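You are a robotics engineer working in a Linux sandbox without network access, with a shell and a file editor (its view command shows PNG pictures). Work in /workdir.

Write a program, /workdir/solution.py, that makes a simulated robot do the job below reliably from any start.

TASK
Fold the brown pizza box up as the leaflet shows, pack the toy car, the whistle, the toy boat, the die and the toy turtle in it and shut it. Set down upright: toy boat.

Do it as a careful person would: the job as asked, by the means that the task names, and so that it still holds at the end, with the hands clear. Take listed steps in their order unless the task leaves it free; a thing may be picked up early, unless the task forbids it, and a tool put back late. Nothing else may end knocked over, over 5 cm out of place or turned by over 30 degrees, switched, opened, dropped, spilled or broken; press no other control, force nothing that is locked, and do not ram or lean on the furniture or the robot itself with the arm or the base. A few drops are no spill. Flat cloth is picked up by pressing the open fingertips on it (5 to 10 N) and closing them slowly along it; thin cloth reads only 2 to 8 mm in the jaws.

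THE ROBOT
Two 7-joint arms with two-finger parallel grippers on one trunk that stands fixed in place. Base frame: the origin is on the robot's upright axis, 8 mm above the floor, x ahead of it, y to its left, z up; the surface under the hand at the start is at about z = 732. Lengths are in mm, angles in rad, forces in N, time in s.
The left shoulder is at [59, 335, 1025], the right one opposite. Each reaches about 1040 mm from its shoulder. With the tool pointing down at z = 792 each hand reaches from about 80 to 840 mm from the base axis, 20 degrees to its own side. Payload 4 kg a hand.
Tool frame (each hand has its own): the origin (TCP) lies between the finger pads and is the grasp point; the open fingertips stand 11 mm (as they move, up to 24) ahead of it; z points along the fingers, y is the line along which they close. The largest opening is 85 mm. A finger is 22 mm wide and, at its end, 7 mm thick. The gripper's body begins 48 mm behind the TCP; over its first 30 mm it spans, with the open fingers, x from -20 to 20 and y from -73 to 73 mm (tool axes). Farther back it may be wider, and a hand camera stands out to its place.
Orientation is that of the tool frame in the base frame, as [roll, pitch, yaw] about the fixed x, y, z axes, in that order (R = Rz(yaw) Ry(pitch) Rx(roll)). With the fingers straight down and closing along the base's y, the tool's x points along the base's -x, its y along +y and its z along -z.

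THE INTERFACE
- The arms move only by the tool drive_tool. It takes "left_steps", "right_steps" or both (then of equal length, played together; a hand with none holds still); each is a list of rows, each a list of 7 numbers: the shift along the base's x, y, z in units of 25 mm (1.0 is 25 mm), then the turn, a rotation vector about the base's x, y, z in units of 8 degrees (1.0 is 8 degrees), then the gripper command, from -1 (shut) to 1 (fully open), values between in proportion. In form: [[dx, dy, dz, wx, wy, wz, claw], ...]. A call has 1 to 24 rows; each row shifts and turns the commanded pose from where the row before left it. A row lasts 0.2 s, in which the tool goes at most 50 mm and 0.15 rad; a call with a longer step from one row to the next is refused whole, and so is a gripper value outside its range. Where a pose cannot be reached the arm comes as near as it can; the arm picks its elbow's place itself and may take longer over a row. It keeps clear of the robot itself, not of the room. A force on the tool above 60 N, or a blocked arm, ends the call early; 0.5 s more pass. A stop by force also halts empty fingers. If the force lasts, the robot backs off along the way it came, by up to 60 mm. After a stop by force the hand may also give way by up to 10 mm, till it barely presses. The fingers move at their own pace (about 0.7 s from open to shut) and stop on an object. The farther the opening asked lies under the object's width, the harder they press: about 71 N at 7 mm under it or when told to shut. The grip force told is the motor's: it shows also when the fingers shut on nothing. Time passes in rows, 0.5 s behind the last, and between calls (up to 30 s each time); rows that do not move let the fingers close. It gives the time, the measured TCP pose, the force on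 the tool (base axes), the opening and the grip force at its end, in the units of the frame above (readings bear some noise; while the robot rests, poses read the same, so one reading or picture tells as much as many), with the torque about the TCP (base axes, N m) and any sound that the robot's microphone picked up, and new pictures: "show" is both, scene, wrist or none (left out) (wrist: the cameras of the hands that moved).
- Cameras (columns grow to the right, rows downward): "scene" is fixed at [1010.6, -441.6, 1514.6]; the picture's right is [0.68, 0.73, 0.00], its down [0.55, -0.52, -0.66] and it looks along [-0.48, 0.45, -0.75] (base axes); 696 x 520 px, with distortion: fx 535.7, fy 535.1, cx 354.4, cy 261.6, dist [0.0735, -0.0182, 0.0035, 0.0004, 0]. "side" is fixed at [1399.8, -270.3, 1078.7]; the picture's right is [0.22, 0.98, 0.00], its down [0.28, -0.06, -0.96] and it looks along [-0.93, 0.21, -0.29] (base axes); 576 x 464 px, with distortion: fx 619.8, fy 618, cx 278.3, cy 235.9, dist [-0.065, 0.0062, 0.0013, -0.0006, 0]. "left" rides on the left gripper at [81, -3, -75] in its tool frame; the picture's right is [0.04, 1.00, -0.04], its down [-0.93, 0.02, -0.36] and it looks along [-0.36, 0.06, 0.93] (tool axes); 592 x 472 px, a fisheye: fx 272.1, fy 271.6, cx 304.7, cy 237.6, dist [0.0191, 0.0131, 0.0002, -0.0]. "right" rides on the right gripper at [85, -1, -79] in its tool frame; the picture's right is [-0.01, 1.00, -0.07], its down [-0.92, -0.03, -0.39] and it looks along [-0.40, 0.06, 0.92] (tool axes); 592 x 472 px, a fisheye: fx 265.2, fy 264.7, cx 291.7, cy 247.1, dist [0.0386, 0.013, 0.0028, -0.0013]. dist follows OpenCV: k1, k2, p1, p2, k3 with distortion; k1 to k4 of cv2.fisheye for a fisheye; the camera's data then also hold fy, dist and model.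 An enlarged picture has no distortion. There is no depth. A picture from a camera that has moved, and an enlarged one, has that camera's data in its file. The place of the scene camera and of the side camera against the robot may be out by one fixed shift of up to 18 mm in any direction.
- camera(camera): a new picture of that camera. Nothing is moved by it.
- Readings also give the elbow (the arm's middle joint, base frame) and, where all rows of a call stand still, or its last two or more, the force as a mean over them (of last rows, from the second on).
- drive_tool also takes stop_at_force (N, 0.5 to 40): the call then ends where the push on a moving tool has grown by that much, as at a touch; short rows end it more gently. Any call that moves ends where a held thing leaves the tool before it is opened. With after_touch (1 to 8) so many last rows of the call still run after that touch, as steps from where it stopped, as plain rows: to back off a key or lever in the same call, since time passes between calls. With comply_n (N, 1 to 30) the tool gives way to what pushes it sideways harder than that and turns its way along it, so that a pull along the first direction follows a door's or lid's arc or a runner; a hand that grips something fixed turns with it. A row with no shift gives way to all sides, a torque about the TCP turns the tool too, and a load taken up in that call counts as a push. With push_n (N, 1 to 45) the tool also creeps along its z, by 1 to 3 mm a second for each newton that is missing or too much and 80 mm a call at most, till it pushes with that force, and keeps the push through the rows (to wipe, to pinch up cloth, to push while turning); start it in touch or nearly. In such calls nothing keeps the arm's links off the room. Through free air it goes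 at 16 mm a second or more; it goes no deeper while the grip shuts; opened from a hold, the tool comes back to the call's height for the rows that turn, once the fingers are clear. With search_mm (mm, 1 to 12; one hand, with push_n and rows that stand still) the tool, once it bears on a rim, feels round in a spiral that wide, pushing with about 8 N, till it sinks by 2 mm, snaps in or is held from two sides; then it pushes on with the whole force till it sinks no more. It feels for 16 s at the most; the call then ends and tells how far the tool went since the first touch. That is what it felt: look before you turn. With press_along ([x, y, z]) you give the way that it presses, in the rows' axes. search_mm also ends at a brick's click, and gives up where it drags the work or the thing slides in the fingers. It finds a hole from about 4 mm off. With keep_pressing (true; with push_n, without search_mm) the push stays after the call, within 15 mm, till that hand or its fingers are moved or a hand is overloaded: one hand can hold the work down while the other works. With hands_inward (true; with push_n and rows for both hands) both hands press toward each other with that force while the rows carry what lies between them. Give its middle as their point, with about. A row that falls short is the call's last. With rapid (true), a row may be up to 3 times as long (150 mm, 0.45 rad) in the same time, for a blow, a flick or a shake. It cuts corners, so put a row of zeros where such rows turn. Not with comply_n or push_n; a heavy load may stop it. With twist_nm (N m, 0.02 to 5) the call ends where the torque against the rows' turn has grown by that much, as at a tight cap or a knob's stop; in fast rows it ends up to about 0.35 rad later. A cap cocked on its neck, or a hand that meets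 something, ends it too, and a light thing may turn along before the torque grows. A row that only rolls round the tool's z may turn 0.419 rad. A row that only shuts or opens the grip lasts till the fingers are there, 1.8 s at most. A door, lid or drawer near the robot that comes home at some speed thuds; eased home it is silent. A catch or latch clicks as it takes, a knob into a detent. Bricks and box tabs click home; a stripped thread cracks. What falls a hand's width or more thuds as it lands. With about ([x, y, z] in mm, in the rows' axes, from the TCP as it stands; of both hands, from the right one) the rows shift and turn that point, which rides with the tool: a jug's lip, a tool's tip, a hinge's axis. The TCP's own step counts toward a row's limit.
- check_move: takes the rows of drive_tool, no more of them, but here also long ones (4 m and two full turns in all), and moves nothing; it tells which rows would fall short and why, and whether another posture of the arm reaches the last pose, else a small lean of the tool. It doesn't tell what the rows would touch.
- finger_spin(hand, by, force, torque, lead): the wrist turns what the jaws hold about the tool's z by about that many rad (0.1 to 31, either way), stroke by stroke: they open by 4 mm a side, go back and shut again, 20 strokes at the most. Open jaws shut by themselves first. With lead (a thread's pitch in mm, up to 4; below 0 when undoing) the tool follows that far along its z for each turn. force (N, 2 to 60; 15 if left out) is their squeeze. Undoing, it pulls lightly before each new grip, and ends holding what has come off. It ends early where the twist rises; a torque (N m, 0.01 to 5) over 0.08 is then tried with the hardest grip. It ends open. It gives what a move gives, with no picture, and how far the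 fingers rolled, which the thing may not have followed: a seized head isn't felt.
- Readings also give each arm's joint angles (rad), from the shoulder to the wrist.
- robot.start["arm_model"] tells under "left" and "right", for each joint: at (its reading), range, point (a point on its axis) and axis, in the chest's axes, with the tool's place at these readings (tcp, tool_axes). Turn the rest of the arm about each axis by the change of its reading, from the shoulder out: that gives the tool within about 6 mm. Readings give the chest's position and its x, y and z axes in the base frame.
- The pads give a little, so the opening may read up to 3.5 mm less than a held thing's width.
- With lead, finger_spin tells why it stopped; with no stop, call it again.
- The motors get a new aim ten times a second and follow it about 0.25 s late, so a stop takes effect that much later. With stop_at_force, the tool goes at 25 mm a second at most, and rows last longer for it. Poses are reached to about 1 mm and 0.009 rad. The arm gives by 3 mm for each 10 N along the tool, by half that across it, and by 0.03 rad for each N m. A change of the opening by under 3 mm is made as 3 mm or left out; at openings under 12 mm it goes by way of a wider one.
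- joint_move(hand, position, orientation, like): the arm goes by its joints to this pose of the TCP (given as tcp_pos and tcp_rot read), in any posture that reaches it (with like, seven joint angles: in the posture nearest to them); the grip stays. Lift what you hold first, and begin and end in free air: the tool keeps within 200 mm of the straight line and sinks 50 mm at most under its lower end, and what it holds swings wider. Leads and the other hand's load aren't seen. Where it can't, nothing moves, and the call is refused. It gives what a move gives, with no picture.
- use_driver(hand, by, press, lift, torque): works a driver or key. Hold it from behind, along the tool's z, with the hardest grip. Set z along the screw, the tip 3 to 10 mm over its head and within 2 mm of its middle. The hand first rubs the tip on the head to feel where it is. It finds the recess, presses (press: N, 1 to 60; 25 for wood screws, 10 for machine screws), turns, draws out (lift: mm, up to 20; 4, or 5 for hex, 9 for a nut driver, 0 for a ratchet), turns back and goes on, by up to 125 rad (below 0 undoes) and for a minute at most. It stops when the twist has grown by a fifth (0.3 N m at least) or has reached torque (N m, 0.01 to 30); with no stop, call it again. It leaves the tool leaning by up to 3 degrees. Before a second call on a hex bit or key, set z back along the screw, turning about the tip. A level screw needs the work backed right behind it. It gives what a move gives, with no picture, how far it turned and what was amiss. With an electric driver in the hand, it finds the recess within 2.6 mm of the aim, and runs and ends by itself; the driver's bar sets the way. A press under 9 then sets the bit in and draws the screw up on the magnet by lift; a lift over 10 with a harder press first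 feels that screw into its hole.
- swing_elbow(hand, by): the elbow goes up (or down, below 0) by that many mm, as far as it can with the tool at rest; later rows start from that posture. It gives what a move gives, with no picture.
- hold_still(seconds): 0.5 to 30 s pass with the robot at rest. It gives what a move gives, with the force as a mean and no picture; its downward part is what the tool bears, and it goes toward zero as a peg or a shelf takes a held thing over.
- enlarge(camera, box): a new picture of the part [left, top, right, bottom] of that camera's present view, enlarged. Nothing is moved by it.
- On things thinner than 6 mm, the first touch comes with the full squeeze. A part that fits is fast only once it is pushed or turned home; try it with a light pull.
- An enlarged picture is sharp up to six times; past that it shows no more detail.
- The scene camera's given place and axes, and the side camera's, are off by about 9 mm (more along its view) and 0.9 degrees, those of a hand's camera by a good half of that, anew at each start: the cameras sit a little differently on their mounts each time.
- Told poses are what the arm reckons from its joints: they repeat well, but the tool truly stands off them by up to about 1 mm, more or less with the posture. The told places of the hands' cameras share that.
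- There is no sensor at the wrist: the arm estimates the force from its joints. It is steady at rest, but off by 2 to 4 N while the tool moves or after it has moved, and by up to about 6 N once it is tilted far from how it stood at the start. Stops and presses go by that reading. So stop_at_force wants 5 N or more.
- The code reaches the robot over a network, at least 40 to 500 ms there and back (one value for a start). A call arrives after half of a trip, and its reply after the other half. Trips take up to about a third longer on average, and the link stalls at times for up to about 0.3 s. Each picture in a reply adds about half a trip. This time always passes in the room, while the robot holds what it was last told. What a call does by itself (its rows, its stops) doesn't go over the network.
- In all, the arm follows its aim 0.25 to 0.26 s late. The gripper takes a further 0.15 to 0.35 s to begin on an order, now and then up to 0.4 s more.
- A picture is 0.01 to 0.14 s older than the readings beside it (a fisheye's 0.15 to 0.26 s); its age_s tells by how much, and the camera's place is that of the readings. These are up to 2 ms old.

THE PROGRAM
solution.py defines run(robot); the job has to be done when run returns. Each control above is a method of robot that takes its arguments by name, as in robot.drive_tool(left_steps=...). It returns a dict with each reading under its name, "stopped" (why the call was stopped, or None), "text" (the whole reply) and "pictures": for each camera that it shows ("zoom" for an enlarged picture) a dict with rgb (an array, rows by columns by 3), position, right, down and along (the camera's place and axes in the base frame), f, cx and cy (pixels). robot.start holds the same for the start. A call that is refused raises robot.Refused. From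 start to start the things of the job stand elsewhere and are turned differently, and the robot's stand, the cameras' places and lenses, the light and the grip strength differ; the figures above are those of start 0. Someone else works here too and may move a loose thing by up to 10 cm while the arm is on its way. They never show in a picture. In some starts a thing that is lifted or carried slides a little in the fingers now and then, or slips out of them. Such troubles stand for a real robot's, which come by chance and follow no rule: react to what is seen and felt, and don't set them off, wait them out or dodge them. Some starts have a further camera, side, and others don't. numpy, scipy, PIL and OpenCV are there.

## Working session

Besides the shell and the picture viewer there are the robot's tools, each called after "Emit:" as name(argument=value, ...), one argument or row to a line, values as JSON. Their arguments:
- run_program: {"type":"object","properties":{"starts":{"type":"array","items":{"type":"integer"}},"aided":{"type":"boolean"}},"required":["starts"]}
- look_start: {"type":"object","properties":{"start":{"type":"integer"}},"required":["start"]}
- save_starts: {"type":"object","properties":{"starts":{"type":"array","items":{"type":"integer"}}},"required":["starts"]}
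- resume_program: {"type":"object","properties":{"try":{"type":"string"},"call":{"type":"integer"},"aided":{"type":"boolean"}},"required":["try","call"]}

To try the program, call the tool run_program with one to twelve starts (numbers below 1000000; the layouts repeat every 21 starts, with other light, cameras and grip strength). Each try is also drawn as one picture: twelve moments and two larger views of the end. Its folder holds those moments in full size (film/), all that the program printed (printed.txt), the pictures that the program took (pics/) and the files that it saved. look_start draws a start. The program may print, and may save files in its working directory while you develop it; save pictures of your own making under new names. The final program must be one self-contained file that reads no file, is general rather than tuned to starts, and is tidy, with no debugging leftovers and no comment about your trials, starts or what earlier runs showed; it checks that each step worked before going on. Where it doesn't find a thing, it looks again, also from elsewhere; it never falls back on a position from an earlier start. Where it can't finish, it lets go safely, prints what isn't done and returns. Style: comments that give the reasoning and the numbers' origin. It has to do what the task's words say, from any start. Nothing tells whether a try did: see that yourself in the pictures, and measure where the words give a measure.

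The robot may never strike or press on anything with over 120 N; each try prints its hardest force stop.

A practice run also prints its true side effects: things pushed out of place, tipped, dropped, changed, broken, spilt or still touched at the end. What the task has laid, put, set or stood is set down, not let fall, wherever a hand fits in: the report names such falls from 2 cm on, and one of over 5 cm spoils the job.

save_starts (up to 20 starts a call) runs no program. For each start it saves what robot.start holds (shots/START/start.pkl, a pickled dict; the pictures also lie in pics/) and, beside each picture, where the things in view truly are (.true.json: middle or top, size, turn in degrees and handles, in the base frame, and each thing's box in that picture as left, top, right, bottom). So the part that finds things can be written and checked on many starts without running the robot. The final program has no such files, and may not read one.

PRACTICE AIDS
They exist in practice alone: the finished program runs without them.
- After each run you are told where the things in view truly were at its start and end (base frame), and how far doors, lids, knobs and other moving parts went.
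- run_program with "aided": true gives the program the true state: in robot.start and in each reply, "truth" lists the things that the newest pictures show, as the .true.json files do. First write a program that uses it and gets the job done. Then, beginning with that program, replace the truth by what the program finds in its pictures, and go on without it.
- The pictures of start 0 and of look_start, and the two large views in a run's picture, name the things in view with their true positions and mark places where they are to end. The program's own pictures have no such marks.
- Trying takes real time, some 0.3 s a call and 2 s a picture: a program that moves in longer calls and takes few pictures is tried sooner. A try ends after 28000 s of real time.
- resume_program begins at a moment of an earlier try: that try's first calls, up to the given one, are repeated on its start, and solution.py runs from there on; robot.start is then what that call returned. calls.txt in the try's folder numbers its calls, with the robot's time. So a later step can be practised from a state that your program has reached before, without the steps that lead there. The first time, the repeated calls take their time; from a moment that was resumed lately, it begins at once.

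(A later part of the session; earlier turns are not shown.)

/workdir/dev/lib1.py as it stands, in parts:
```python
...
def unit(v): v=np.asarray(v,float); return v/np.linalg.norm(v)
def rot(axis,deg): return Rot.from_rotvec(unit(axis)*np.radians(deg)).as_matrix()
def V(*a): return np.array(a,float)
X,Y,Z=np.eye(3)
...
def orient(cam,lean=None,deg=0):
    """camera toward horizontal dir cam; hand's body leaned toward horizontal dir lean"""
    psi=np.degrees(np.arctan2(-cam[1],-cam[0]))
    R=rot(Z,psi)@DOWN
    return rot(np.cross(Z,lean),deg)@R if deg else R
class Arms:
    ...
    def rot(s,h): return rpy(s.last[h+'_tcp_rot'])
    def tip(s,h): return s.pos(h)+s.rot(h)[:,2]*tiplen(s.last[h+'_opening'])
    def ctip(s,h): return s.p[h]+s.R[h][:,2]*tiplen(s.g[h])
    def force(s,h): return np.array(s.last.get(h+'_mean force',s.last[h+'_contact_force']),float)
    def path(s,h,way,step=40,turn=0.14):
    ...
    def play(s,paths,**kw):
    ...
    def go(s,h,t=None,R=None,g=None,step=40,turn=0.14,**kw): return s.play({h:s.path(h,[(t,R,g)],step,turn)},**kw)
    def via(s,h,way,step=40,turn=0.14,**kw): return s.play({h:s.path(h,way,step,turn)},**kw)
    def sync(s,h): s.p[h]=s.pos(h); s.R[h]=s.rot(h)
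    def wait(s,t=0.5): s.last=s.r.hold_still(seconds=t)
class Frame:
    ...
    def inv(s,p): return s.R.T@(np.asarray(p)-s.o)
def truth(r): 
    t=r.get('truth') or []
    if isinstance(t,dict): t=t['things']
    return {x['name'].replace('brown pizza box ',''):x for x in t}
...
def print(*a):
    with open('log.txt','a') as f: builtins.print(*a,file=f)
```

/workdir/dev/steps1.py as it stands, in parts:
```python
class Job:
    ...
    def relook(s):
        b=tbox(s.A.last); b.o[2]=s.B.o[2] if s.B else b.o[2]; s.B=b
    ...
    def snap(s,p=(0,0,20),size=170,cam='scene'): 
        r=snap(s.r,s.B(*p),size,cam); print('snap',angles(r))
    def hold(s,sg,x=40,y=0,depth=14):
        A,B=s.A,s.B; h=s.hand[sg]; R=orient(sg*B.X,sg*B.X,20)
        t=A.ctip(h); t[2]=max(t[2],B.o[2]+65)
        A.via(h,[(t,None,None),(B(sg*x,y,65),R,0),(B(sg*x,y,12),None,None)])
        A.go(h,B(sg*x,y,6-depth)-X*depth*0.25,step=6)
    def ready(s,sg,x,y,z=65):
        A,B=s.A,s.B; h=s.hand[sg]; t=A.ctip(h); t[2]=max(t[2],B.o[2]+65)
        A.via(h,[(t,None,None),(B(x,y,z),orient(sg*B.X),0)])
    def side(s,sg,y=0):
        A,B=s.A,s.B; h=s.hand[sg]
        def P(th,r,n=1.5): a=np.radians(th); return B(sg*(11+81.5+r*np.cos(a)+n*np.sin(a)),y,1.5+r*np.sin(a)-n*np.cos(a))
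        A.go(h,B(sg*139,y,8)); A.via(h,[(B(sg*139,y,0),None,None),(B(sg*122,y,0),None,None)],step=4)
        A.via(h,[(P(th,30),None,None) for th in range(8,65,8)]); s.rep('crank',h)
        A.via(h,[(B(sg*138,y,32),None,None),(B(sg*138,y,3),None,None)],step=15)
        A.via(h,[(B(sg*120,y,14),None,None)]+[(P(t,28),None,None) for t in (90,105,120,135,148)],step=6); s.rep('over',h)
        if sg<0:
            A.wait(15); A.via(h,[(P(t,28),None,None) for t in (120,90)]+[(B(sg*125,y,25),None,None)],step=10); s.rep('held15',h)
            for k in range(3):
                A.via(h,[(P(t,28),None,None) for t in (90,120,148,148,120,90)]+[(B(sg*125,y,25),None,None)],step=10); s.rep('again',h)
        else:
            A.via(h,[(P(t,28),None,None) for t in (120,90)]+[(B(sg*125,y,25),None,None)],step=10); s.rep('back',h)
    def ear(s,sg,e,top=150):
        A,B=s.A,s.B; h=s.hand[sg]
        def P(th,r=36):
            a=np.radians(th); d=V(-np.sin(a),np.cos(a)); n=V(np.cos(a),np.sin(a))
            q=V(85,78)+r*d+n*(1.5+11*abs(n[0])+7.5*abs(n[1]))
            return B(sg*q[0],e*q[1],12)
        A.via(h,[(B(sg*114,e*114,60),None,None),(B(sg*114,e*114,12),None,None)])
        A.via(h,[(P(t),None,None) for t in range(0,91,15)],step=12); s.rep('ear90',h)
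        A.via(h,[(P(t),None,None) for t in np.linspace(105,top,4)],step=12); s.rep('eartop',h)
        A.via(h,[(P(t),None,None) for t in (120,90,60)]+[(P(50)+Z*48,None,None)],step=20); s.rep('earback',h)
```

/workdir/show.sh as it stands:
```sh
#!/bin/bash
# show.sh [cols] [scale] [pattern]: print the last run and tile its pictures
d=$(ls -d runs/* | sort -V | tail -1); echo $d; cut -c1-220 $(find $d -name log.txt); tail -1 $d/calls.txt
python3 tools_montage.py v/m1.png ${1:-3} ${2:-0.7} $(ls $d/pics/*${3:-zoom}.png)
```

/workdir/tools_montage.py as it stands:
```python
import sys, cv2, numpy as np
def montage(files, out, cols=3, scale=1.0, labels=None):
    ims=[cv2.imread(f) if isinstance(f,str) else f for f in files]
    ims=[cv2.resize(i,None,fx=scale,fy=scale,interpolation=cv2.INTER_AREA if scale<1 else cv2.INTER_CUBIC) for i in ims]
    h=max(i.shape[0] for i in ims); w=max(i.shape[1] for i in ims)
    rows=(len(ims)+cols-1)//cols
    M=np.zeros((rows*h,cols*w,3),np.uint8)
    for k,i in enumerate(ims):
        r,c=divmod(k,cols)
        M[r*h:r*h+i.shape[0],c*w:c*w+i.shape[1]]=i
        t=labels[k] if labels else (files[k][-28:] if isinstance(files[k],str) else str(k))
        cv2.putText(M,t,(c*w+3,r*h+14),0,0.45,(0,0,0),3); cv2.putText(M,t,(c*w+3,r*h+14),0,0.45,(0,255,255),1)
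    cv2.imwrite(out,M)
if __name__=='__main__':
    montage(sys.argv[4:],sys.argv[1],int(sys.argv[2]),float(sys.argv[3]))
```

View /workdir/v/m1.png

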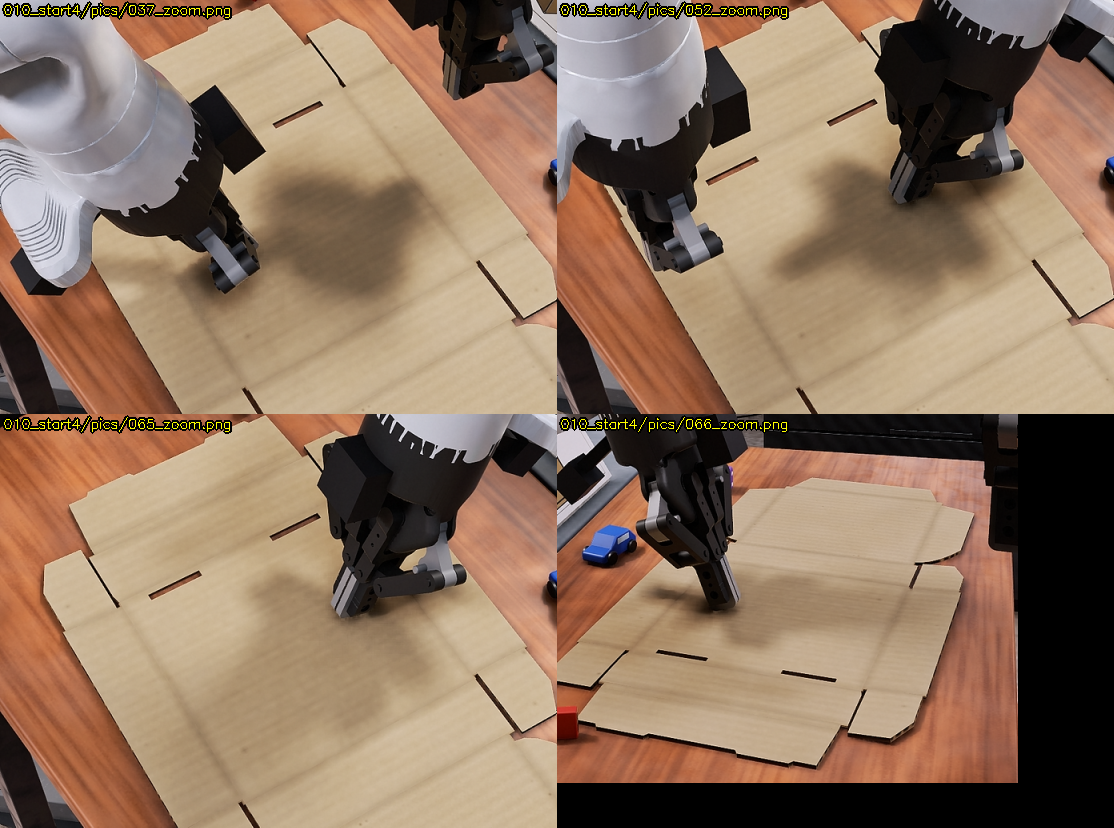

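```bash
cd /workdir && cat dev/lib1.py dev/steps1.py - > solution.py <<'E'
def run(robot):
    J=Job(robot); A=J.A; B=J.B
    t=A.ctip('left'); t[2]=B.o[2]+340; A.go('left',t)
    A.play({'left':A.path('left',[(B(-100,0,340),orient(-B.X,-B.X,20),0),(B(-55,0,200),None,None)]),'right':A.path('right',[(B(175,0,100),orient(B.X),0),(B(140,0,60),None,None)])})
    for sg in (1,-1):
        h=J.hand[sg]; y=0
        def rep(t):
            e=np.degrees(B.R.T@Rot.from_matrix(A.rot(h)@A.R[h].T).as_rotvec())
            print(t,B.inv(A.tip(h)),'err',B.R.T@(A.tip(h)-A.ctip(h)),e,'F',B.R.T@A.force(h),[v['now'] for k,v in truth(A.last).items() if k==('right side' if sg>0 else 'left side')])
        J.ready(sg,sg*140,0); J.hold(-sg); J.relook(); B=J.B
        def P(th,r,n=1.5): a=np.radians(th); return B(sg*(11+81.5+r*np.cos(a)+n*np.sin(a)),y,1.5+r*np.sin(a)-n*np.cos(a))
        A.go(h,B(sg*139,y,8)); rep('above')
        A.go(h,B(sg*139,y,-2),step=4); rep('low')
        A.go(h,B(sg*130,y,-2),step=4); rep('edge')
        A.go(h,B(sg*122,y,-2),step=4); rep('edge')
        J.snap((sg*122,0,10),45,'side' if sg>0 else 'scene')
        for th in range(6,43,6):
            A.go(h,P(th,30)); rep(th)
            if th==18: J.snap((sg*122,0,10),45,'side' if sg>0 else 'scene')
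        A.go(h,B(sg*140,0,25))
E
```

```text
(no output)
```

Emit:
run_program(
  starts=[4],
  aided=true,
)

```text
start 4: the program ran to its end; ended at 42 s after 37 calls; force stops 0; side effects: toy box is still touched; picture: runs/011_start4/film.png
truly, at the start (base frame, mm): brown pizza box middle [497.0, -71.0, 739.0], turned -97.0 degrees; toy car middle [589.0, 90.0, 748.0], turned 165.0 degrees; brown pizza box inside top [499.0, -72.0, 740.0], turned -97.0 degrees; whistle middle [313.0, 39.0, 746.0], turned -73.0 degrees; toy boat middle [353.0, 104.0, 752.0], turned -30.0 degrees; die middle [763.0, 38.0, 749.0], turned 178.0 degrees; toy turtle middle [698.0, 61.0, 747.0], turned -39.0 degrees; box leaflet middle [565.0, 253.0, 870.0], turned -1.0 degrees; folded orange t-shirt middle [442.0, 486.0, 768.0], turned 90.0 degrees; brown pizza box right front ear middle [382.0, -160.0, 739.0], turned to -0.0 degrees (shut 90.0, open 0.0); brown pizza box right side middle [485.0, -173.0, 739.0], turned to 0.0 degrees (shut 90.0, open 0.0); folded orange t-shirt middle [432.0, 482.0, 747.0], turned 88.0 degrees; brown pizza box front wall middle [396.0, -59.0, 739.0], turned to -0.0 degrees (shut 90.0, open 0.0); orange t-shirt middle [699.0, 497.0, 759.0], its own corners (two of the hem, then the upper outer ends) [[749.0, 520.0, 740.0], [695.0, 491.0, 739.0], [667.0, 560.0, 738.0], [741.0, 382.0, 739.0]], the middle of its top edge [653.0, 463.0, 739.0], 22% lying open; brown pizza box wall top middle [372.0, -57.0, 739.0], turned to 0.0 degrees (shut 90.0, open 0.0); brown pizza box inner wall middle [349.0, -54.0, 739.0], turned to 0.0 degrees (shut 90.0, open 0.0)
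truly, at the end (base frame, mm): brown pizza box middle [498.0, -71.0, 739.0], turned -97.0 degrees; toy car middle [589.0, 90.0, 748.0], turned 165.0 degrees; brown pizza box inside top [500.0, -71.0, 740.0], turned -97.0 degrees; whistle middle [313.0, 39.0, 746.0], turned -73.0 degrees; toy boat middle [353.0, 104.0, 752.0], turned -30.0 degrees; die middle [763.0, 38.0, 749.0], turned 178.0 degrees; toy turtle middle [698.0, 61.0, 747.0], turned -39.0 degrees; brown pizza box right side middle [486.0, -172.0, 742.0], turned to 8.5 degrees (shut 90.0, open 0.0); brown pizza box left side middle [510.0, 31.0, 739.0], turned to 0.2 degrees (shut 90.0, open 0.0); brown pizza box front wall middle [397.0, -58.0, 739.0], turned to 0.0 degrees (shut 90.0, open 0.0); brown pizza box right front ear middle [383.0, -159.0, 742.0], turned to 0.0 degrees (shut 90.0, open 0.0); brown pizza box back wall middle [600.0, -83.0, 739.0], turned to 0.0 degrees (shut 90.0, open 0.0); brown pizza box left back ear middle [611.0, 18.0, 739.0], turned to 0.0 degrees (shut 90.0, open 0.0); brown pizza box left front ear middle [407.0, 43.0, 739.0], turned to 0.0 degrees (shut 90.0, open 0.0); brown pizza box right back ear middle [587.0, -184.0, 742.0], turned to 0.0 degrees (shut 90.0, open 0.0); brown pizza box wall top middle [373.0, -55.0, 739.0], turned to -0.0 degrees (shut 90.0, open 0.0)
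truly, parts that move: brown pizza box right front ear turns from 90 (shut) to 0 (open) degrees: -0 at the start, -0 to -0 on the way, 0 at the end; brown pizza box right side turns from 90 (shut) to 0 (open) degrees: 0 at the start, 0 to 28.9 on the way, 8.5 at the end; brown pizza box front wall turns from 90 (shut) to 0 (open) degrees: -0 at the start, -0 to -0 on the way, 0 at the end; brown pizza box wall top turns from 90 (shut) to 0 (open) degrees: 0 at the start, 0 to 0 on the way, -0 at the end; brown pizza box inner wall turns from 90 (shut) to 0 (open) degrees: 0 at the start, 0 to 0 on the way, 0 at the end; brown pizza box right back ear turns from 90 (shut) to 0 (open) degrees: 0 at the start, 0 to 0 on the way, 0 at the end; brown pizza box back wall turns from 90 (shut) to 0 (open) degrees: -0 at the start, -0 to -0 on the way, 0 at the end; brown pizza box left front ear turns from 90 (shut) to 0 (open) degrees: -0 at the start, -0 to -0 on the way, 0 at the end
```

```bash
cd /workdir; ./show.sh 4 0.6 2>/dev/null 
```

```text
runs/011_start4
above [138.   -1.2   8. ] err [-1.  -1.2 -0. ] [-0.1 -0.   0.1] F [-0.9  0.5 -0.4] [0.0]
low [137.5  -1.3  -0.2] err [-1.5 -1.3  1.8] [-0.1 -0.   0.1] F [-0.8 -0.4  2.5] [0.0]
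edge [133.5  -0.9  -0.2] err [ 3.5 -0.9  1.8] [-0.1 -0.3 -0.3] F [ 7.6 -1.3  4.9] [-0.0]
edge [133.4  -0.9  -0.1] err [11.4 -0.9  1.9] [-0.2 -1.1 -0.6] F [19.6 -0.9  7.3] [-0.0]
snap box[497.0, -71.0, 739.0] -97.0 t0 
6 [133.1  -1.    1.1] err [10.6 -1.  -2. ] [-0.2 -1.2 -0.6] F [16.4  1.1 -1.5] [1.7]
12 [132.8  -1.    4.4] err [10.6 -1.  -1.9] [-0.3 -1.2 -0.6] F [16.1  1.4 -2.3] [6.4]
18 [132.1  -1.    7.3] err [10.6 -1.  -2. ] [-0.3 -1.2 -0.6] F [15.9  1.9 -2.9] [10.4]
snap box[498.0, -71.0, 739.0] -97.0 t0 rs=10
24 [131.4  -1.    9.8] err [10.8 -1.  -2.5] [-0.3 -1.4 -0.6] F [17.3  1.4 -3.1] [14.0]
30 [130.5  -0.9  12.6] err [11.3 -0.9 -2.6] [-0.3 -1.3 -0.6] F [17.4  1.8 -2.1] [17.8]
36 [129.3  -1.2  16.1] err [11.7 -1.2 -1.8] [-0.3 -1.3 -0.6] F [18.7  0.6  0.2] [23.2]
42 [127.6  -1.1  19.8] err [11.8 -1.1 -0.7] [-0.3 -1.2 -0.6] F [19.1 -1.   2.4] [28.9]
above [-138.7    0.2    8. ] err [ 0.3  0.2 -0. ] [0.1 0.  0.1] F [-1.4 -2.2  0.1] [0.0]
low [-139.5   -0.3   -0.1] err [-0.5 -0.3  1.9] [0.1 0.1 0.1] F [-2.2 -3.   1.5] [0.0]
edge [-133.1   -0.1    0.1] err [-3.1 -0.1  2.1] [-0.   0.2  0.2] F [-6.5 -3.5  3.3] [-0.0]
edge [-133.1   -0.1    0.2] err [-11.1  -0.1   2.2] [0.  1.  0.6] F [-16.4  -3.1   5. ] [-0.0]
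snap box[498.0, -70.0, 739.0] -97.0 t0 rs=8
6 [-132.8   -0.2    1. ] err [-10.3  -0.2  -2.1] [-0.1  1.1  0.6] F [-14.5  -1.   -2.7] [1.4]
12 [-132.6    0.1    3.9] err [-10.4   0.1  -2.4] [-0.1  1.1  0.6] F [-14.6  -1.4  -4.2] [5.5]
18 [-131.9   -0.1    6.2] err [-10.4  -0.1  -3.1] [-0.1  1.3  0.5] F [-16.1  -2.5  -4.8] [8.8]
snap box[498.0, -70.0, 739.0] -97.0 t0 ls=9 rs=8
24 [-131.6   -0.     8.8] err [-11.1  -0.   -3.5] [-0.1  1.3  0.6] F [-15.9  -2.4  -5.9] [12.2]
30 [-118.9   -0.    16. ] err [ 0.3 -0.   0.8] [0.1 0.1 0.1] F [-1.3 -2.7 -2.3] [0.2]
36 [-117.2   -0.5   18.1] err [ 0.5 -0.5  0.2] [0.1 0.  0.1] F [-1.2 -2.8 -3.1] [0.2]
42 [-115.6   -0.1   20.9] err [ 0.2 -0.1  0.4] [0.1 0.1 0.1] F [-1.1 -3.3 -2.5] [0.2]
37 42.2 s drive_tool
```

View /workdir/v/m1.png

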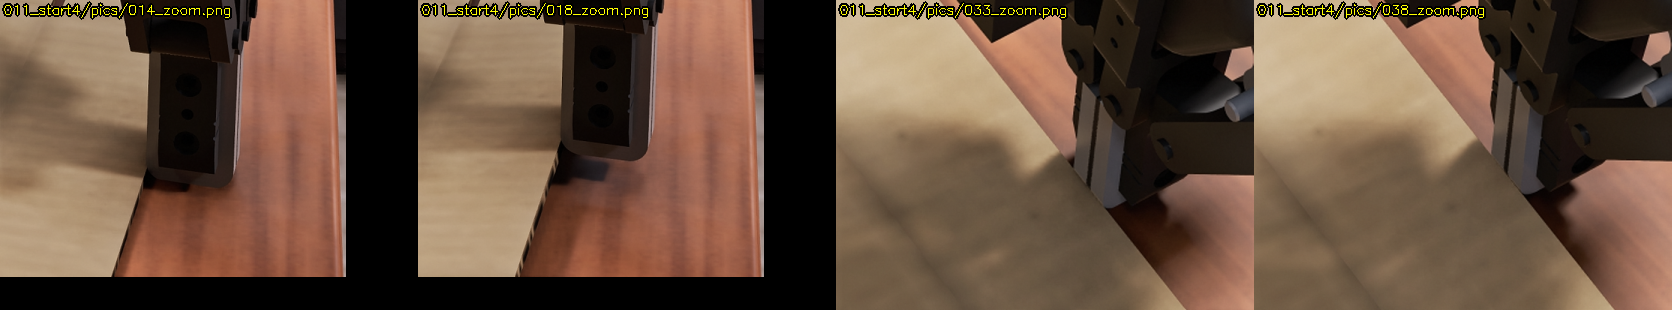

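```bash
cd /workdir && cat dev/lib1.py dev/steps1.py - > solution.py <<'E'
def run(robot):
    J=Job(robot); A=J.A; B=J.B
    t=A.ctip('left'); t[2]=B.o[2]+340; A.go('left',t)
    h='right'
    for cam,nm in ((B.X,'x'),(B.Y,'y')):
        for d in (0,15,30,45):
            A.go(h,B(0,0,25),orient(cam,B.X,d),0); A.wait(0.5)
            A.go(h,B(0,0,-1+d*(0.15 if nm=='x' else 0.08)),step=5); print(nm,d,B.inv(A.tip(h)),A.force(h))
    A.play({'left':A.path('left',[(B(-100,0,340),orient(-B.X,-B.X,20),0),(B(-55,0,200),None,None)]),'right':A.path('right',[(B(175,0,100),orient(B.X),0),(B(140,0,60),None,None)])})
    J.hold(-1,50)
    for nm,R,g,c in (('xface',orient(B.X),0,V(-11,0,0)),('pad4',orient(B.Y,B.X,5),70,V(0,35,0)),('pad12',orient(B.Y,B.X,12),40,V(0,20,0))):
      for ov in (3,6):
        J.relook(); B=J.B
        off=R@c
        if g and off@B.X<0: off=-off
        A.go(h,B(128,0,12)-off,R,g); A.wait(0.5)
        A.go(h,B(128,0,-2)-off,step=5); print(nm,ov,'low',B.inv(A.tip(h)+off),A.last['right_opening'])
        A.go(h,B(122.7-ov,0,-2)-off,step=4); print('   edge',B.inv(A.tip(h)+off),B.R.T@A.force(h),A.last['right_opening'])
        L=[]
        for z in (2,4,6,8,10,12):
            A.go(h,B(122.7-ov,0,z)-off); a=truth(A.last)['right side']['now']; L.append((a,*np.round((B.R.T@A.force(h))[[0,2]],1).tolist()))
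            if a>10 or (z>4 and a<1): break
        print('   ',L)
        A.go(h,B(130,0,14)-off)
E
```

```text
(no output)
```

Emit:
run_program(
  starts=[4],
  aided=true,
)

```text
start 4: the program ran to its end; ended at 105 s after 91 calls; force stops 0; side effects: toy box is still touched; picture: runs/012_start4/film.png
truly, at the start (base frame, mm): brown pizza box middle [497.0, -71.0, 739.0], turned -97.0 degrees; toy car middle [589.0, 90.0, 748.0], turned 165.0 degrees; brown pizza box inside top [499.0, -72.0, 740.0], turned -97.0 degrees; whistle middle [313.0, 39.0, 746.0], turned -73.0 degrees; toy boat middle [353.0, 104.0, 752.0], turned -30.0 degrees; die middle [763.0, 38.0, 749.0], turned 178.0 degrees; toy turtle middle [698.0, 61.0, 747.0], turned -39.0 degrees; box leaflet middle [565.0, 253.0, 870.0], turned -1.0 degrees; folded orange t-shirt middle [442.0, 486.0, 768.0], turned 90.0 degrees; brown pizza box right front ear middle [382.0, -160.0, 739.0], turned to -0.0 degrees (shut 90.0, open 0.0); brown pizza box right side middle [485.0, -173.0, 739.0], turned to 0.0 degrees (shut 90.0, open 0.0); folded orange t-shirt middle [432.0, 482.0, 747.0], turned 88.0 degrees; brown pizza box front wall middle [396.0, -59.0, 739.0], turned to -0.0 degrees (shut 90.0, open 0.0); orange t-shirt middle [699.0, 497.0, 759.0], its own corners (two of the hem, then the upper outer ends) [[749.0, 520.0, 740.0], [695.0, 491.0, 739.0], [667.0, 560.0, 738.0], [741.0, 382.0, 739.0]], the middle of its top edge [653.0, 463.0, 739.0], 22% lying open; brown pizza box wall top middle [372.0, -57.0, 739.0], turned to 0.0 degrees (shut 90.0, open 0.0); brown pizza box inner wall middle [349.0, -54.0, 739.0], turned to 0.0 degrees (shut 90.0, open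 0.0)
truly, at the end (base frame, mm): brown pizza box middle [498.0, -72.0, 739.0], turned -97.0 degrees; toy car middle [589.0, 90.0, 748.0], turned 165.0 degrees; brown pizza box inside top [499.0, -72.0, 740.0], turned -97.0 degrees; whistle middle [313.0, 39.0, 746.0], turned -73.0 degrees; toy boat middle [353.0, 104.0, 752.0], turned -30.0 degrees; die middle [763.0, 38.0, 749.0], turned 178.0 degrees; toy turtle middle [698.0, 61.0, 747.0], turned -39.0 degrees; brown pizza box right side middle [485.0, -174.0, 739.0], turned to 0.1 degrees (shut 90.0, open 0.0); brown pizza box left side middle [510.0, 29.0, 739.0], turned to 1.2 degrees (shut 90.0, open 0.0); brown pizza box right back ear middle [586.0, -186.0, 739.0], turned to 0.0 degrees (shut 90.0, open 0.0); brown pizza box right front ear middle [382.0, -161.0, 739.0], turned to -0.0 degrees (shut 90.0, open 0.0); brown pizza box left back ear middle [611.0, 17.0, 739.0], turned to 0.0 degrees (shut 90.0, open 0.0); brown pizza box left front ear middle [407.0, 42.0, 739.0], turned to 0.0 degrees (shut 90.0, open 0.0); brown pizza box front wall middle [396.0, -60.0, 739.0], turned to 0.1 degrees (shut 90.0, open 0.0); brown pizza box back wall middle [599.0, -85.0, 739.0], turned to 0.2 degrees (shut 90.0, open 0.0); brown pizza box wall top middle [372.0, -57.0, 739.0], turned to -0.0 degrees (shut 90.0, open 0.0)
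truly, parts that move: brown pizza box right front ear turns from 90 (shut) to 0 (open) degrees: -0 at the start, -0 to -0 on the way, -0 at the end; brown pizza box right side turns from 90 (shut) to 0 (open) degrees: 0 at the start, 0 to 9.3 on the way, 0.1 at the end; brown pizza box front wall turns from 90 (shut) to 0 (open) degrees: -0 at the start, -0 to 0.1 on the way, 0.1 at the end; brown pizza box wall top turns from 90 (shut) to 0 (open) degrees: 0 at the start, 0 to 0 on the way, -0 at the end; brown pizza box inner wall turns from 90 (shut) to 0 (open) degrees: 0 at the start, 0 to 0 on the way, 0 at the end; brown pizza box right back ear turns from 90 (shut) to 0 (open) degrees: 0 at the start, 0 to 0 on the way, 0 at the end; brown pizza box back wall turns from 90 (shut) to 0 (open) degrees: -0 at the start, -0 to 0.4 on the way, 0.2 at the end; brown pizza box left front ear turns from 90 (shut) to 0 (open) degrees: -0 at the start, -0 to -0 on the way, 0 at the end
```

```bash
cd /workdir; ./show.sh 4 0.6 2>/dev/null 
```

```text
runs/012_start4
x 0 [-1.4  0.5  2.5] [ 0.  -0.8  6.2]
x 15 [-1.5 -0.4  5.3] [-1.4  0.   8. ]
x 30 [-1.8 -0.5  7.7] [-0.7 -1.7  9.9]
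x 45 [-1.8 -0.5 10.3] [-0.4 -2.7 10.9]
y 0 [-1.7 -0.5  2.4] [-0.4 -2.8  6.5]
y 15 [-1.5 -0.4  3.1] [-0.6 -2.   6.8]
y 30 [-1.5  0.1  4.4] [-0.5 -1.7  5.9]
y 45 [-1.7 -0.1  6.3] [-0.1 -1.9  8.4]
xface 3 low [126.7  -0.   -0.4] 0.0
   edge [121.8  -0.2  -0.3] [5.6 1.5 5.4] 0.0
    [(1.4, 5.1, 0.3), (3.0, 4.6, -1.1), (1.3, 0.4, -0.5), (1.3, 0.5, -0.5), (1.3, 0.6, -0.5), (1.3, 0.4, -0.9)]
xface 6 low [127.3  -0.5  -0.2] 0.0
   edge [121.9  -0.2  -0. ] [10.4 -0.9  6.6] 0.0
    [(2.1, 9.6, -0.2), (4.2, 8.7, -0.7), (7.3, 8.8, -1.7), (8.7, 8.5, -1.7), (9.0, 8.6, -1.7), (9.3, 8.8, -1.3)]
pad4 3 low [126.9  -0.4   0.5] 70.8
   edge [120.8   0.3   0.3] [4.7 0.8 4.7] 71.6
    [(1.4, 4.8, 0.9), (3.1, 4.8, -0.3), (0.9, 2.4, 1.2)]
pad4 6 low [127.6  -0.8   0.3] 71.2
   edge [120.5  -0.5  -0. ] [ 8.3 -0.5  5.9] 72.0
    [(1.5, 8.3, -0.1), (3.4, 8.1, -1.1), (5.9, 8.0, -1.8), (8.0, 7.4, -2.3), (8.4, 7.8, -2.6), (8.7, 7.9, -3.3)]
pad12 3 low [127.5  -0.4   0.5] 40.8
   edge [121.4   0.2   0.9] [ 4.5 -0.2  7.5] 41.2
    [(0.6, 3.1, -0.3), (2.4, 2.9, -0.9), (1.0, -0.0, 0.3), (1.0, 0.3, 0.3), (1.0, 0.3, 0.0), (1.0, 0.0, 0.0)]
pad12 6 low [127.9  -0.6   0.7] 40.8
   edge [120.7   0.3   0.7] [7.6 0.  7.8] 41.6
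    [(1.2, 7.1, -0.5), (2.5, 8.0, -0.7), (5.2, 7.0, -1.5), (7.4, 5.8, -2.4), (0.1, 0.1, -0.5)]
91 105.4 s drive_tool
```

```bash
cd /workdir
python3 - <<'E'
s=open('/workdir/dev/steps1.py').read()
a=s.index('    def side('); b=s.index('    def ear(')
s=s[:a]+'''    def side(s,sg,y=0,test=False):
        A,B=s.A,s.B; h=s.hand[sg]; w=40
        def two(xa,za,xb,zb):
            R0=orient(sg*B.X); o=sg*B.X; L=w+4
            d=(xa-xb)*o+(za-zb)*Z; ty=(d+np.sqrt(L*L-d@d)*R0[:,1])/L
            tx=unit(np.cross(ty,-Z)); R=np.stack([tx,ty,np.cross(tx,ty)],1)
            return (B(sg*(xa+xb)/2,y,(za+zb)/2)+11*tx,R,w)
        def P(th,r,n=1.5): a=np.radians(th); return B(sg*(11+81.5+r*np.cos(a)+n*np.sin(a)),y,1.5+r*np.sin(a)-n*np.cos(a))
        e=122.7; ov=13
        A.via(h,[two(e+5,8,e+11,8)]); A.via(h,[two(e+5,-2,e+11,-2),two(e-ov,-2,e-ov+6,-2)],step=4); s.rep('edge',h)
        A.via(h,[two(e-ov,7,e-ov+6,0)],step=2); s.rep('liftA',h)
        A.via(h,[two(e-ov,7,e-ov,0),two(e-ov+6,7,e-ov,0)],step=2); s.rep('toB',h)
        A.via(h,[two(e-ov+4,13,e-ov-2,13)],step=3); s.rep('liftB',h)
        A.via(h,[two(e-ov-6,18,e-ov-6,18)],step=3); s.rep('liftB2',h)
        A.via(h,[(P(t,28),None,None) for t in (75,90,105,120,135,146)],step=6); s.rep('over',h)
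        if test:
            A.wait(15); A.via(h,[(P(t,28),None,None) for t in (120,90)]+[(B(sg*125,y,25),None,None)],step=10); s.rep('held15',h)
            for k in range(2):
                A.via(h,[(P(t,28),None,None) for t in (90,120,146,146,120,90)]+[(B(sg*125,y,25),None,None)],step=10); s.rep('again',h)
        else:
            A.via(h,[(P(t,28),None,None) for t in (120,90)]+[(B(sg*125,y,25),None,None)],step=10); s.rep('back',h)
'''+s[b:]
s=s.replace("def hold(s,sg,x=40,y=0,depth=14):\n        A,B=s.A,s.B; h=s.hand[sg]; R=orient(sg*B.X,sg*B.X,20)","def hold(s,sg,x=15,y=0,depth=16):\n        A,B=s.A,s.B; h=s.hand[sg]; R=orient(sg*B.X,sg*B.X,25)")
open('/workdir/dev/steps1.py','w').write(s)
E
cat dev/lib1.py dev/steps1.py - > solution.py <<'E'
def run(robot):
    J=Job(robot); A=J.A; B=J.B
    t=A.ctip('left'); t[2]=B.o[2]+340; A.go('left',t)
    A.play({'left':A.path('left',[(B(-100,0,340),orient(-B.X,-B.X,20),0),(B(-55,0,200),None,None)]),'right':A.path('right',[(B(175,0,100),orient(B.X),0),(B(140,0,60),None,None)])})
    J.hold(-1); J.side(1); J.relook()
    J.ready(-1,-140,0); J.hold(1); J.side(-1,test=True); J.relook()
    J.hold(1,45,depth=7)
    J.ready(-1,-120,0); J.ear(-1,1,135); J.ear(-1,-1,150)
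    J.ready(1,120,0); J.hold(-1,45,depth=7); J.relook(); J.ear(1,1,135); J.ear(1,-1,165)
    J.ready(1,170,-100,120)
    J.snap(); J.snap(cam='side')
E
```

```text
(no output)
```

Emit:
run_program(
  starts=[4],
  aided=true,
)

```text
start 4: the program ran to its end; ended at 116 s after 52 calls; force stops 0; side effects: toy box is still touched; picture: runs/013_start4/film.png
truly, at the start (base frame, mm): brown pizza box middle [497.0, -71.0, 739.0], turned -97.0 degrees; toy car middle [589.0, 90.0, 748.0], turned 165.0 degrees; brown pizza box inside top [499.0, -72.0, 740.0], turned -97.0 degrees; whistle middle [313.0, 39.0, 746.0], turned -73.0 degrees; toy boat middle [353.0, 104.0, 752.0], turned -30.0 degrees; die middle [763.0, 38.0, 749.0], turned 178.0 degrees; toy turtle middle [698.0, 61.0, 747.0], turned -39.0 degrees; box leaflet middle [565.0, 253.0, 870.0], turned -1.0 degrees; folded orange t-shirt middle [442.0, 486.0, 768.0], turned 90.0 degrees; brown pizza box right front ear middle [382.0, -160.0, 739.0], turned to -0.0 degrees (shut 90.0, open 0.0); brown pizza box right side middle [485.0, -173.0, 739.0], turned to 0.0 degrees (shut 90.0, open 0.0); folded orange t-shirt middle [432.0, 482.0, 747.0], turned 88.0 degrees; brown pizza box front wall middle [396.0, -59.0, 739.0], turned to -0.0 degrees (shut 90.0, open 0.0); orange t-shirt middle [699.0, 497.0, 759.0], its own corners (two of the hem, then the upper outer ends) [[749.0, 520.0, 740.0], [695.0, 491.0, 739.0], [667.0, 560.0, 738.0], [741.0, 382.0, 739.0]], the middle of its top edge [653.0, 463.0, 739.0], 22% lying open; brown pizza box wall top middle [372.0, -57.0, 739.0], turned to 0.0 degrees (shut 90.0, open 0.0); brown pizza box inner wall middle [349.0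, -54.0, 739.0], turned to 0.0 degrees (shut 90.0, open 0.0)
truly, at the end (base frame, mm): brown pizza box middle [499.0, -71.0, 739.0], turned -97.0 degrees; toy car middle [589.0, 90.0, 748.0], turned 165.0 degrees; brown pizza box inside top [500.0, -71.0, 740.0], turned -97.0 degrees; whistle middle [313.0, 39.0, 746.0], turned -73.0 degrees; toy boat middle [353.0, 104.0, 752.0], turned -30.0 degrees; die middle [763.0, 38.0, 749.0], turned 178.0 degrees; toy turtle middle [698.0, 61.0, 747.0], turned -39.0 degrees; brown pizza box left side middle [509.0, 14.0, 759.0], turned to 78.9 degrees (shut 90.0, open 0.0); brown pizza box left front ear middle [422.0, -1.0, 764.0], turned to 75.8 degrees (shut 90.0, open 0.0); brown pizza box left back ear middle [591.0, -18.0, 763.0], turned to 70.6 degrees (shut 90.0, open 0.0); brown pizza box back wall middle [600.0, -83.0, 739.0], turned to 0.0 degrees (shut 90.0, open 0.0); brown pizza box front wall middle [397.0, -59.0, 739.0], turned to 0.0 degrees (shut 90.0, open 0.0); brown pizza box wall top middle [373.0, -56.0, 739.0], turned to -0.0 degrees (shut 90.0, open 0.0); brown pizza box right side middle [488.0, -161.0, 757.0], turned to 65.4 degrees (shut 90.0, open 0.0); brown pizza box right front ear middle [409.0, -128.0, 768.0], turned to 80.3 degrees (shut 90.0, open 0.0); brown pizza box right back ear middle [577.0, -151.0, 766.0], turned to 68.0 degrees (shut 90.0, open 0.0)
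truly, parts that move: brown pizza box right front ear turns from 90 (shut) to 0 (open) degrees: -0 at the start, -2.7 to 159.3 on the way, 80.3 at the end; brown pizza box right side turns from 90 (shut) to 0 (open) degrees: 0 at the start, 0 to 136.3 on the way, 65.4 at the end; brown pizza box front wall turns from 90 (shut) to 0 (open) degrees: -0 at the start, -0 to -0 on the way, 0 at the end; brown pizza box wall top turns from 90 (shut) to 0 (open) degrees: 0 at the start, 0 to 0 on the way, -0 at the end; brown pizza box inner wall turns from 90 (shut) to 0 (open) degrees: 0 at the start, 0 to 0 on the way, -0 at the end; brown pizza box right back ear turns from 90 (shut) to 0 (open) degrees: 0 at the start, -2.7 to 135.7 on the way, 68 at the end; brown pizza box back wall turns from 90 (shut) to 0 (open) degrees: -0 at the start, -0 to -0 on the way, 0 at the end; brown pizza box left front ear turns from 90 (shut) to 0 (open) degrees: -0 at the start, -4.4 to 150.4 on the way, 75.8 at the end
```

```bash
cd /workdir; ./show.sh 2 0.8 2>/dev/null 
```

```text
runs/013_start4
edge r [136.2  -2.    0.2] err [12.6 -0.5  2.2] F [21.5 -0.4  8.4] box[497.0, -71.0, 739.0] -97.0 t0 
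liftA r [135.2  -2.9   4.1] err [11.6 -1.3  0.6] F [19.7 -0.5  3.9] box[498.0, -71.0, 739.0] -97.0 t0 rs=10
toB r [134.5   1.7   3.9] err [10.9  0.2  0.4] F [18.6  1.5  3. ] box[498.0, -71.0, 739.0] -97.0 t0 rs=11
liftB r [130.6   1.8  12.4] err [ 9.   0.3 -0.6] F [14.8  3.2  0.7] box[498.0, -71.0, 739.0] -97.0 t0 rs=29
liftB2 r [123.3   0.3  20. ] err [8.6 0.3 2. ] F [16.1  1.7  5.6] box[498.0, -71.0, 739.0] -97.0 t0 rs=42
over r [71.8 -0.8 22.4] err [ 1.7 -0.8  4. ] F [8.  0.6 7.9] box[498.0, -71.0, 739.0] -97.0 t0 rs=136 rfe=-3 rbe=-3
back r [123.6  -2.   25.7] err [-1.4 -2.   0.7] F [ 1.2  1.5 -0.8] box[498.0, -71.0, 739.0] -97.0 t0 rs=69 rfe=-1 rbe=-1
edge l [-135.7    2.7    0.3] err [-12.1   1.2   2.3] F [-17.8  -2.6   4.2] box[498.0, -71.0, 739.0] -97.0 t0 rs=69 rfe=-1 rbe=-1
liftA l [-135.     2.5    3.9] err [-11.4   1.    0.4] F [-17.   -2.3   0.2] box[498.0, -71.0, 739.0] -97.0 t0 ls=10 rs=69 rfe=-1 rbe=-1
toB l [-135.3   -0.9    4.1] err [-11.7   0.6   0.6] F [-16.7  -3.1  -0.7] box[498.0, -71.0, 739.0] -97.0 t0 ls=10 rs=69 rfe=-1 rbe=-1
liftB l [-131.6   -1.5   12.3] err [-10.   -0.   -0.7] F [-12.8  -2.7  -3.2] box[498.0, -71.0, 739.0] -97.0 t0 ls=28 rs=69 rfe=-1 rbe=-1
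liftB2 l [-124.8    0.5   18.5] err [-10.1   0.5   0.5] F [-14.3  -2.5   0.3] box[498.0, -71.0, 739.0] -97.0 t0 ls=38 rs=69 rfe=-1 rbe=-1
over l [-72.7   1.3  22.8] err [-2.6  1.3  4.4] F [-6.5 -1.5  5.9] box[498.0, -71.0, 739.0] -97.0 t0 ls=135 rs=69 lbe=-1 lfe=-1 rfe=-1 rbe=-1
held15 l [-124.3    0.1   25.7] err [0.7 0.1 0.7] F [-1.4 -1.7 -2.1] box[498.0, -71.0, 739.0] -97.0 t0 ls=81 rs=69 lbe=-1 lfe=-1 rfe=-1 rbe=-1
again l [-124.7   -0.2   25.7] err [ 0.3 -0.2  0.7] F [-0.5 -3.  -3.4] box[498.0, -71.0, 739.0] -97.0 t0 ls=81 rs=69 lbe=-1 lfe=-1 rfe=-1 rbe=-1
again l [-124.7   -0.1   25.4] err [ 0.3 -0.1  0.4] F [-0.8 -3.  -1.5] box[498.0, -71.0, 739.0] -97.0 t0 ls=81 rs=69 lbe=-1 lfe=-1 rfe=-1 rbe=-1
ear90 l [-48.2  86.5  12.5] err [ 0.8 -0.5  0.5] F [-1.3 -0.4 -3.8] box[498.0, -71.0, 739.0] -97.0 t0 lbe=101 rs=69 ls=89 rfe=-1 rbe=-1
eartop l [-49.3  63.   12.1] err [-0.1  0.2  0.1] F [-1.2 -1.5 -1.8] box[498.0, -71.0, 739.0] -97.0 t0 lbe=135 rs=69 ls=79 rfe=-1 rbe=-1
earback l [-66.6 111.9  59. ] err [ 0.  -0.2 -1. ] F [-2.2 -1.5 -1.7] box[498.0, -71.0, 739.0] -97.0 t0 rs=69 lbe=71 rfe=-1 rbe=-1 ls=78
ear90 l [-47.9 -86.5  12.5] err [1.1 0.5 0.5] F [-2.7 -2.  -1.2] box[498.0, -71.0, 739.0] -97.0 t0 lfe=102 rs=69 ls=89 rfe=-1 rbe=-1
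eartop l [-53.6 -54.   12.1] err [0.6 0.2 0.1] F [ 0.2 -1.4 -1.4] box[498.0, -71.0, 739.0] -97.0 t0 lfe=150 rs=69 ls=80 rfe=-1 rbe=-1
earback l [ -65.9 -111.3   61.1] err [0.8 0.8 1.1] F [-0.6 -1.4 -1.4] box[498.0, -71.0, 739.0] -97.0 t0 rs=69 lfe=76 rfe=-1 rbe=-1 ls=79
ear90 r [47.4 85.5 12.3] err [-1.6 -1.5  0.3] F [-0.1  0.5  0.8] box[498.0, -71.0, 739.0] -97.0 t0 rbe=103 ls=79 lfe=76 lbe=71 rs=75
eartop r [48. 61. 12.] err [-1.3 -1.9 -0. ] F [0.7 1.9 0.6] box[498.0, -71.0, 739.0] -97.0 t0 rbe=136 ls=79 rs=68 lfe=76 lbe=71
earback r [ 65.9 110.1  60. ] err [-0.7 -2.  -0. ] F [0.4 2.3 0.9] box[498.0, -71.0, 739.0] -97.0 t0 ls=79 rbe=68 lfe=76 lbe=71 rs=67
ear90 r [ 46.  -89.3  11.8] err [-3.  -2.3 -0.2] F [-0.1  1.7  0.3] box[499.0, -71.0, 739.0] -97.0 t0 rfe=95 ls=79 lfe=76 lbe=71 rs=78
eartop r [ 60.  -48.8  12.5] err [-2.1 -1.9  0.5] F [-0.1  0.2  1.4] box[499.0, -71.0, 739.0] -97.0 t0 rfe=159 ls=79 rs=65 lfe=76 lbe=71
earback r [  64.5 -113.6   60.6] err [-2.1 -1.5  0.6] F [-0.6 -1.   0.7] box[499.0, -71.0, 739.0] -97.0 t0 ls=79 rfe=80 lfe=76 lbe=71 rs=65
snap box[499.0, -71.0, 739.0] -97.0 t0 ls=79 lfe=76 lbe=71 rs=65 rfe=80 rbe=68
snap box[499.0, -71.0, 739.0] -97.0 t0 ls=79 lfe=76 lbe=71 rs=65 rfe=80 rbe=68
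52 115.6 s enlarge
```

View /workdir/v/m1.png

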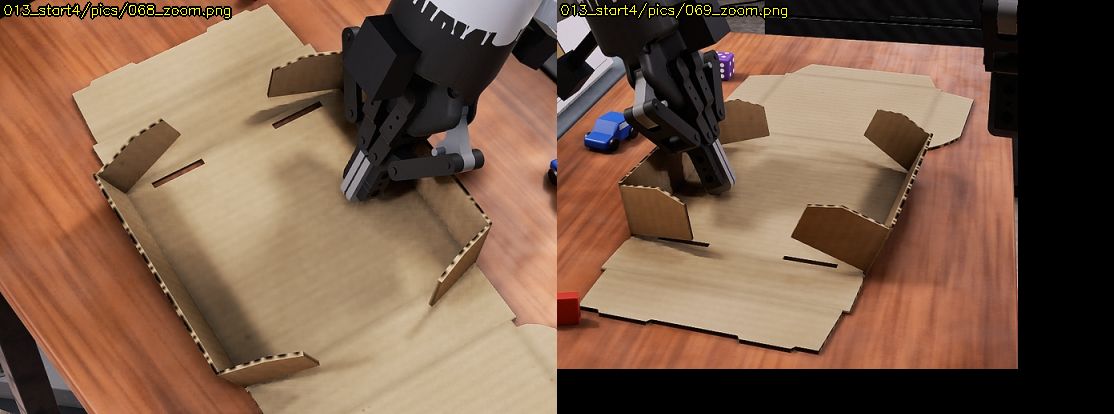

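```bash
cd /workdir
cat >> dev/steps1.py <<'E'
    def lift_off(s,h,z=70):
        A,B=s.A,s.B; t=A.ctip(h); t[2]=max(t[2],B.o[2]+z); A.go(h,t); A.sync(h)
    def grip_wall(s,y):
        A,B=s.A,s.B; sg=-1 if s.hand[-1]=='left' else 1; away=B.Y*np.sign(B.Y[0])
        A.go('left',B(sg*83,y,65),orient(away),36); A.go('left',B(sg*82,y,12),step=15)
        A.go('left',B(sg*81.5,y,12),g=0); s.rep('grip','left'); print(A.last['left_opening'])
    def pitch(s,y,deg):
        A,B=s.A,s.B; Q=rot(B.X,deg); c=B(0,y,0)
        A.go('left',c+Q@(A.ctip('left')-c),Q@A.R['left'],step=6,turn=0.03)
    def front_up(s):
        A,B=s.A,s.B; sg=1 if s.hand[1]=='right' else -1; h='right'; away=B.Y*np.sign(B.Y[0])
        R=orient(away,sg*B.X,45)
        A.via(h,[(B(sg*105,-142,70),R,0),(B(sg*100,-142,7),None,None)])
        s.pitch(308,-6); s.rep('pitched','left'); s.snap(cam='side')
        A.go(h,B(sg*67,-142,7),step=5); s.rep('under')
        s.pitch(308,6); s.rep('down'); s.snap(cam='side')
        def P(th,r=50): a=np.radians(th); return B(sg*67,-81.5-r*np.cos(a)-1.5*np.sin(a)-11,max(7,1.5+r*np.sin(a)-22))
        A.via(h,[(P(t),None,None) for t in range(40,97,8)],step=6); s.rep('up'); s.snap()
        A.wait(10)
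        A.via(h,[(P(t),None,None) for t in (80,60,40)]+[(P(40)+sg*B.X*40,None,None),(B(sg*110,-150,90),None,None)],step=15); s.rep('rest')
    def roll(s):
        A,B=s.A,s.B; sg=1 if s.hand[1]=='right' else -1; h='right'
        R=orient(sg*B.X); x=sg*45
        def I(y,z,g): return (B(x,y-g/2,z),R,g)
        A.via(h,[I(-165,90,44),I(-160,55,44)])
        A.via(h,[I(-110,60,44),I(-90,70,44)],step=8); s.rep('upright')
        for T in (30,60,90):
            a=np.radians(T); A.via(h,[I(-79+29*np.sin(a)-8*np.cos(a),43+29*np.cos(a)+1.5*np.sin(a),44)],step=4); s.rep(T)
        s.snap(cam='side'); s.snap()
        for y,z,g in ((-49,36,44),(-50,29,36),(-57,20,27),(-65,14,19),(-71,12,13)):
            A.via(h,[I(y,z,g)],step=2); s.rep((y,z))
        s.snap()
        A.go(h,B(x,-78,12),g=0); A.wait(1); s.rep('pinch'); print(A.last['right_opening'])
        A.go(h,g=36); A.wait(0.5); s.rep('open'); A.go(h,B(x,-78,80),step=15); s.snap()
E
cat dev/lib1.py dev/steps1.py - > solution.py <<'E'
def run(robot):
    J=Job(robot); A=J.A; B=J.B; B.o[2]=737
    J.lift_off('left'); J.grip_wall(-30); J.relook(); J.front_up(); J.relook(); J.roll()
E
```

```text
(no output)
```

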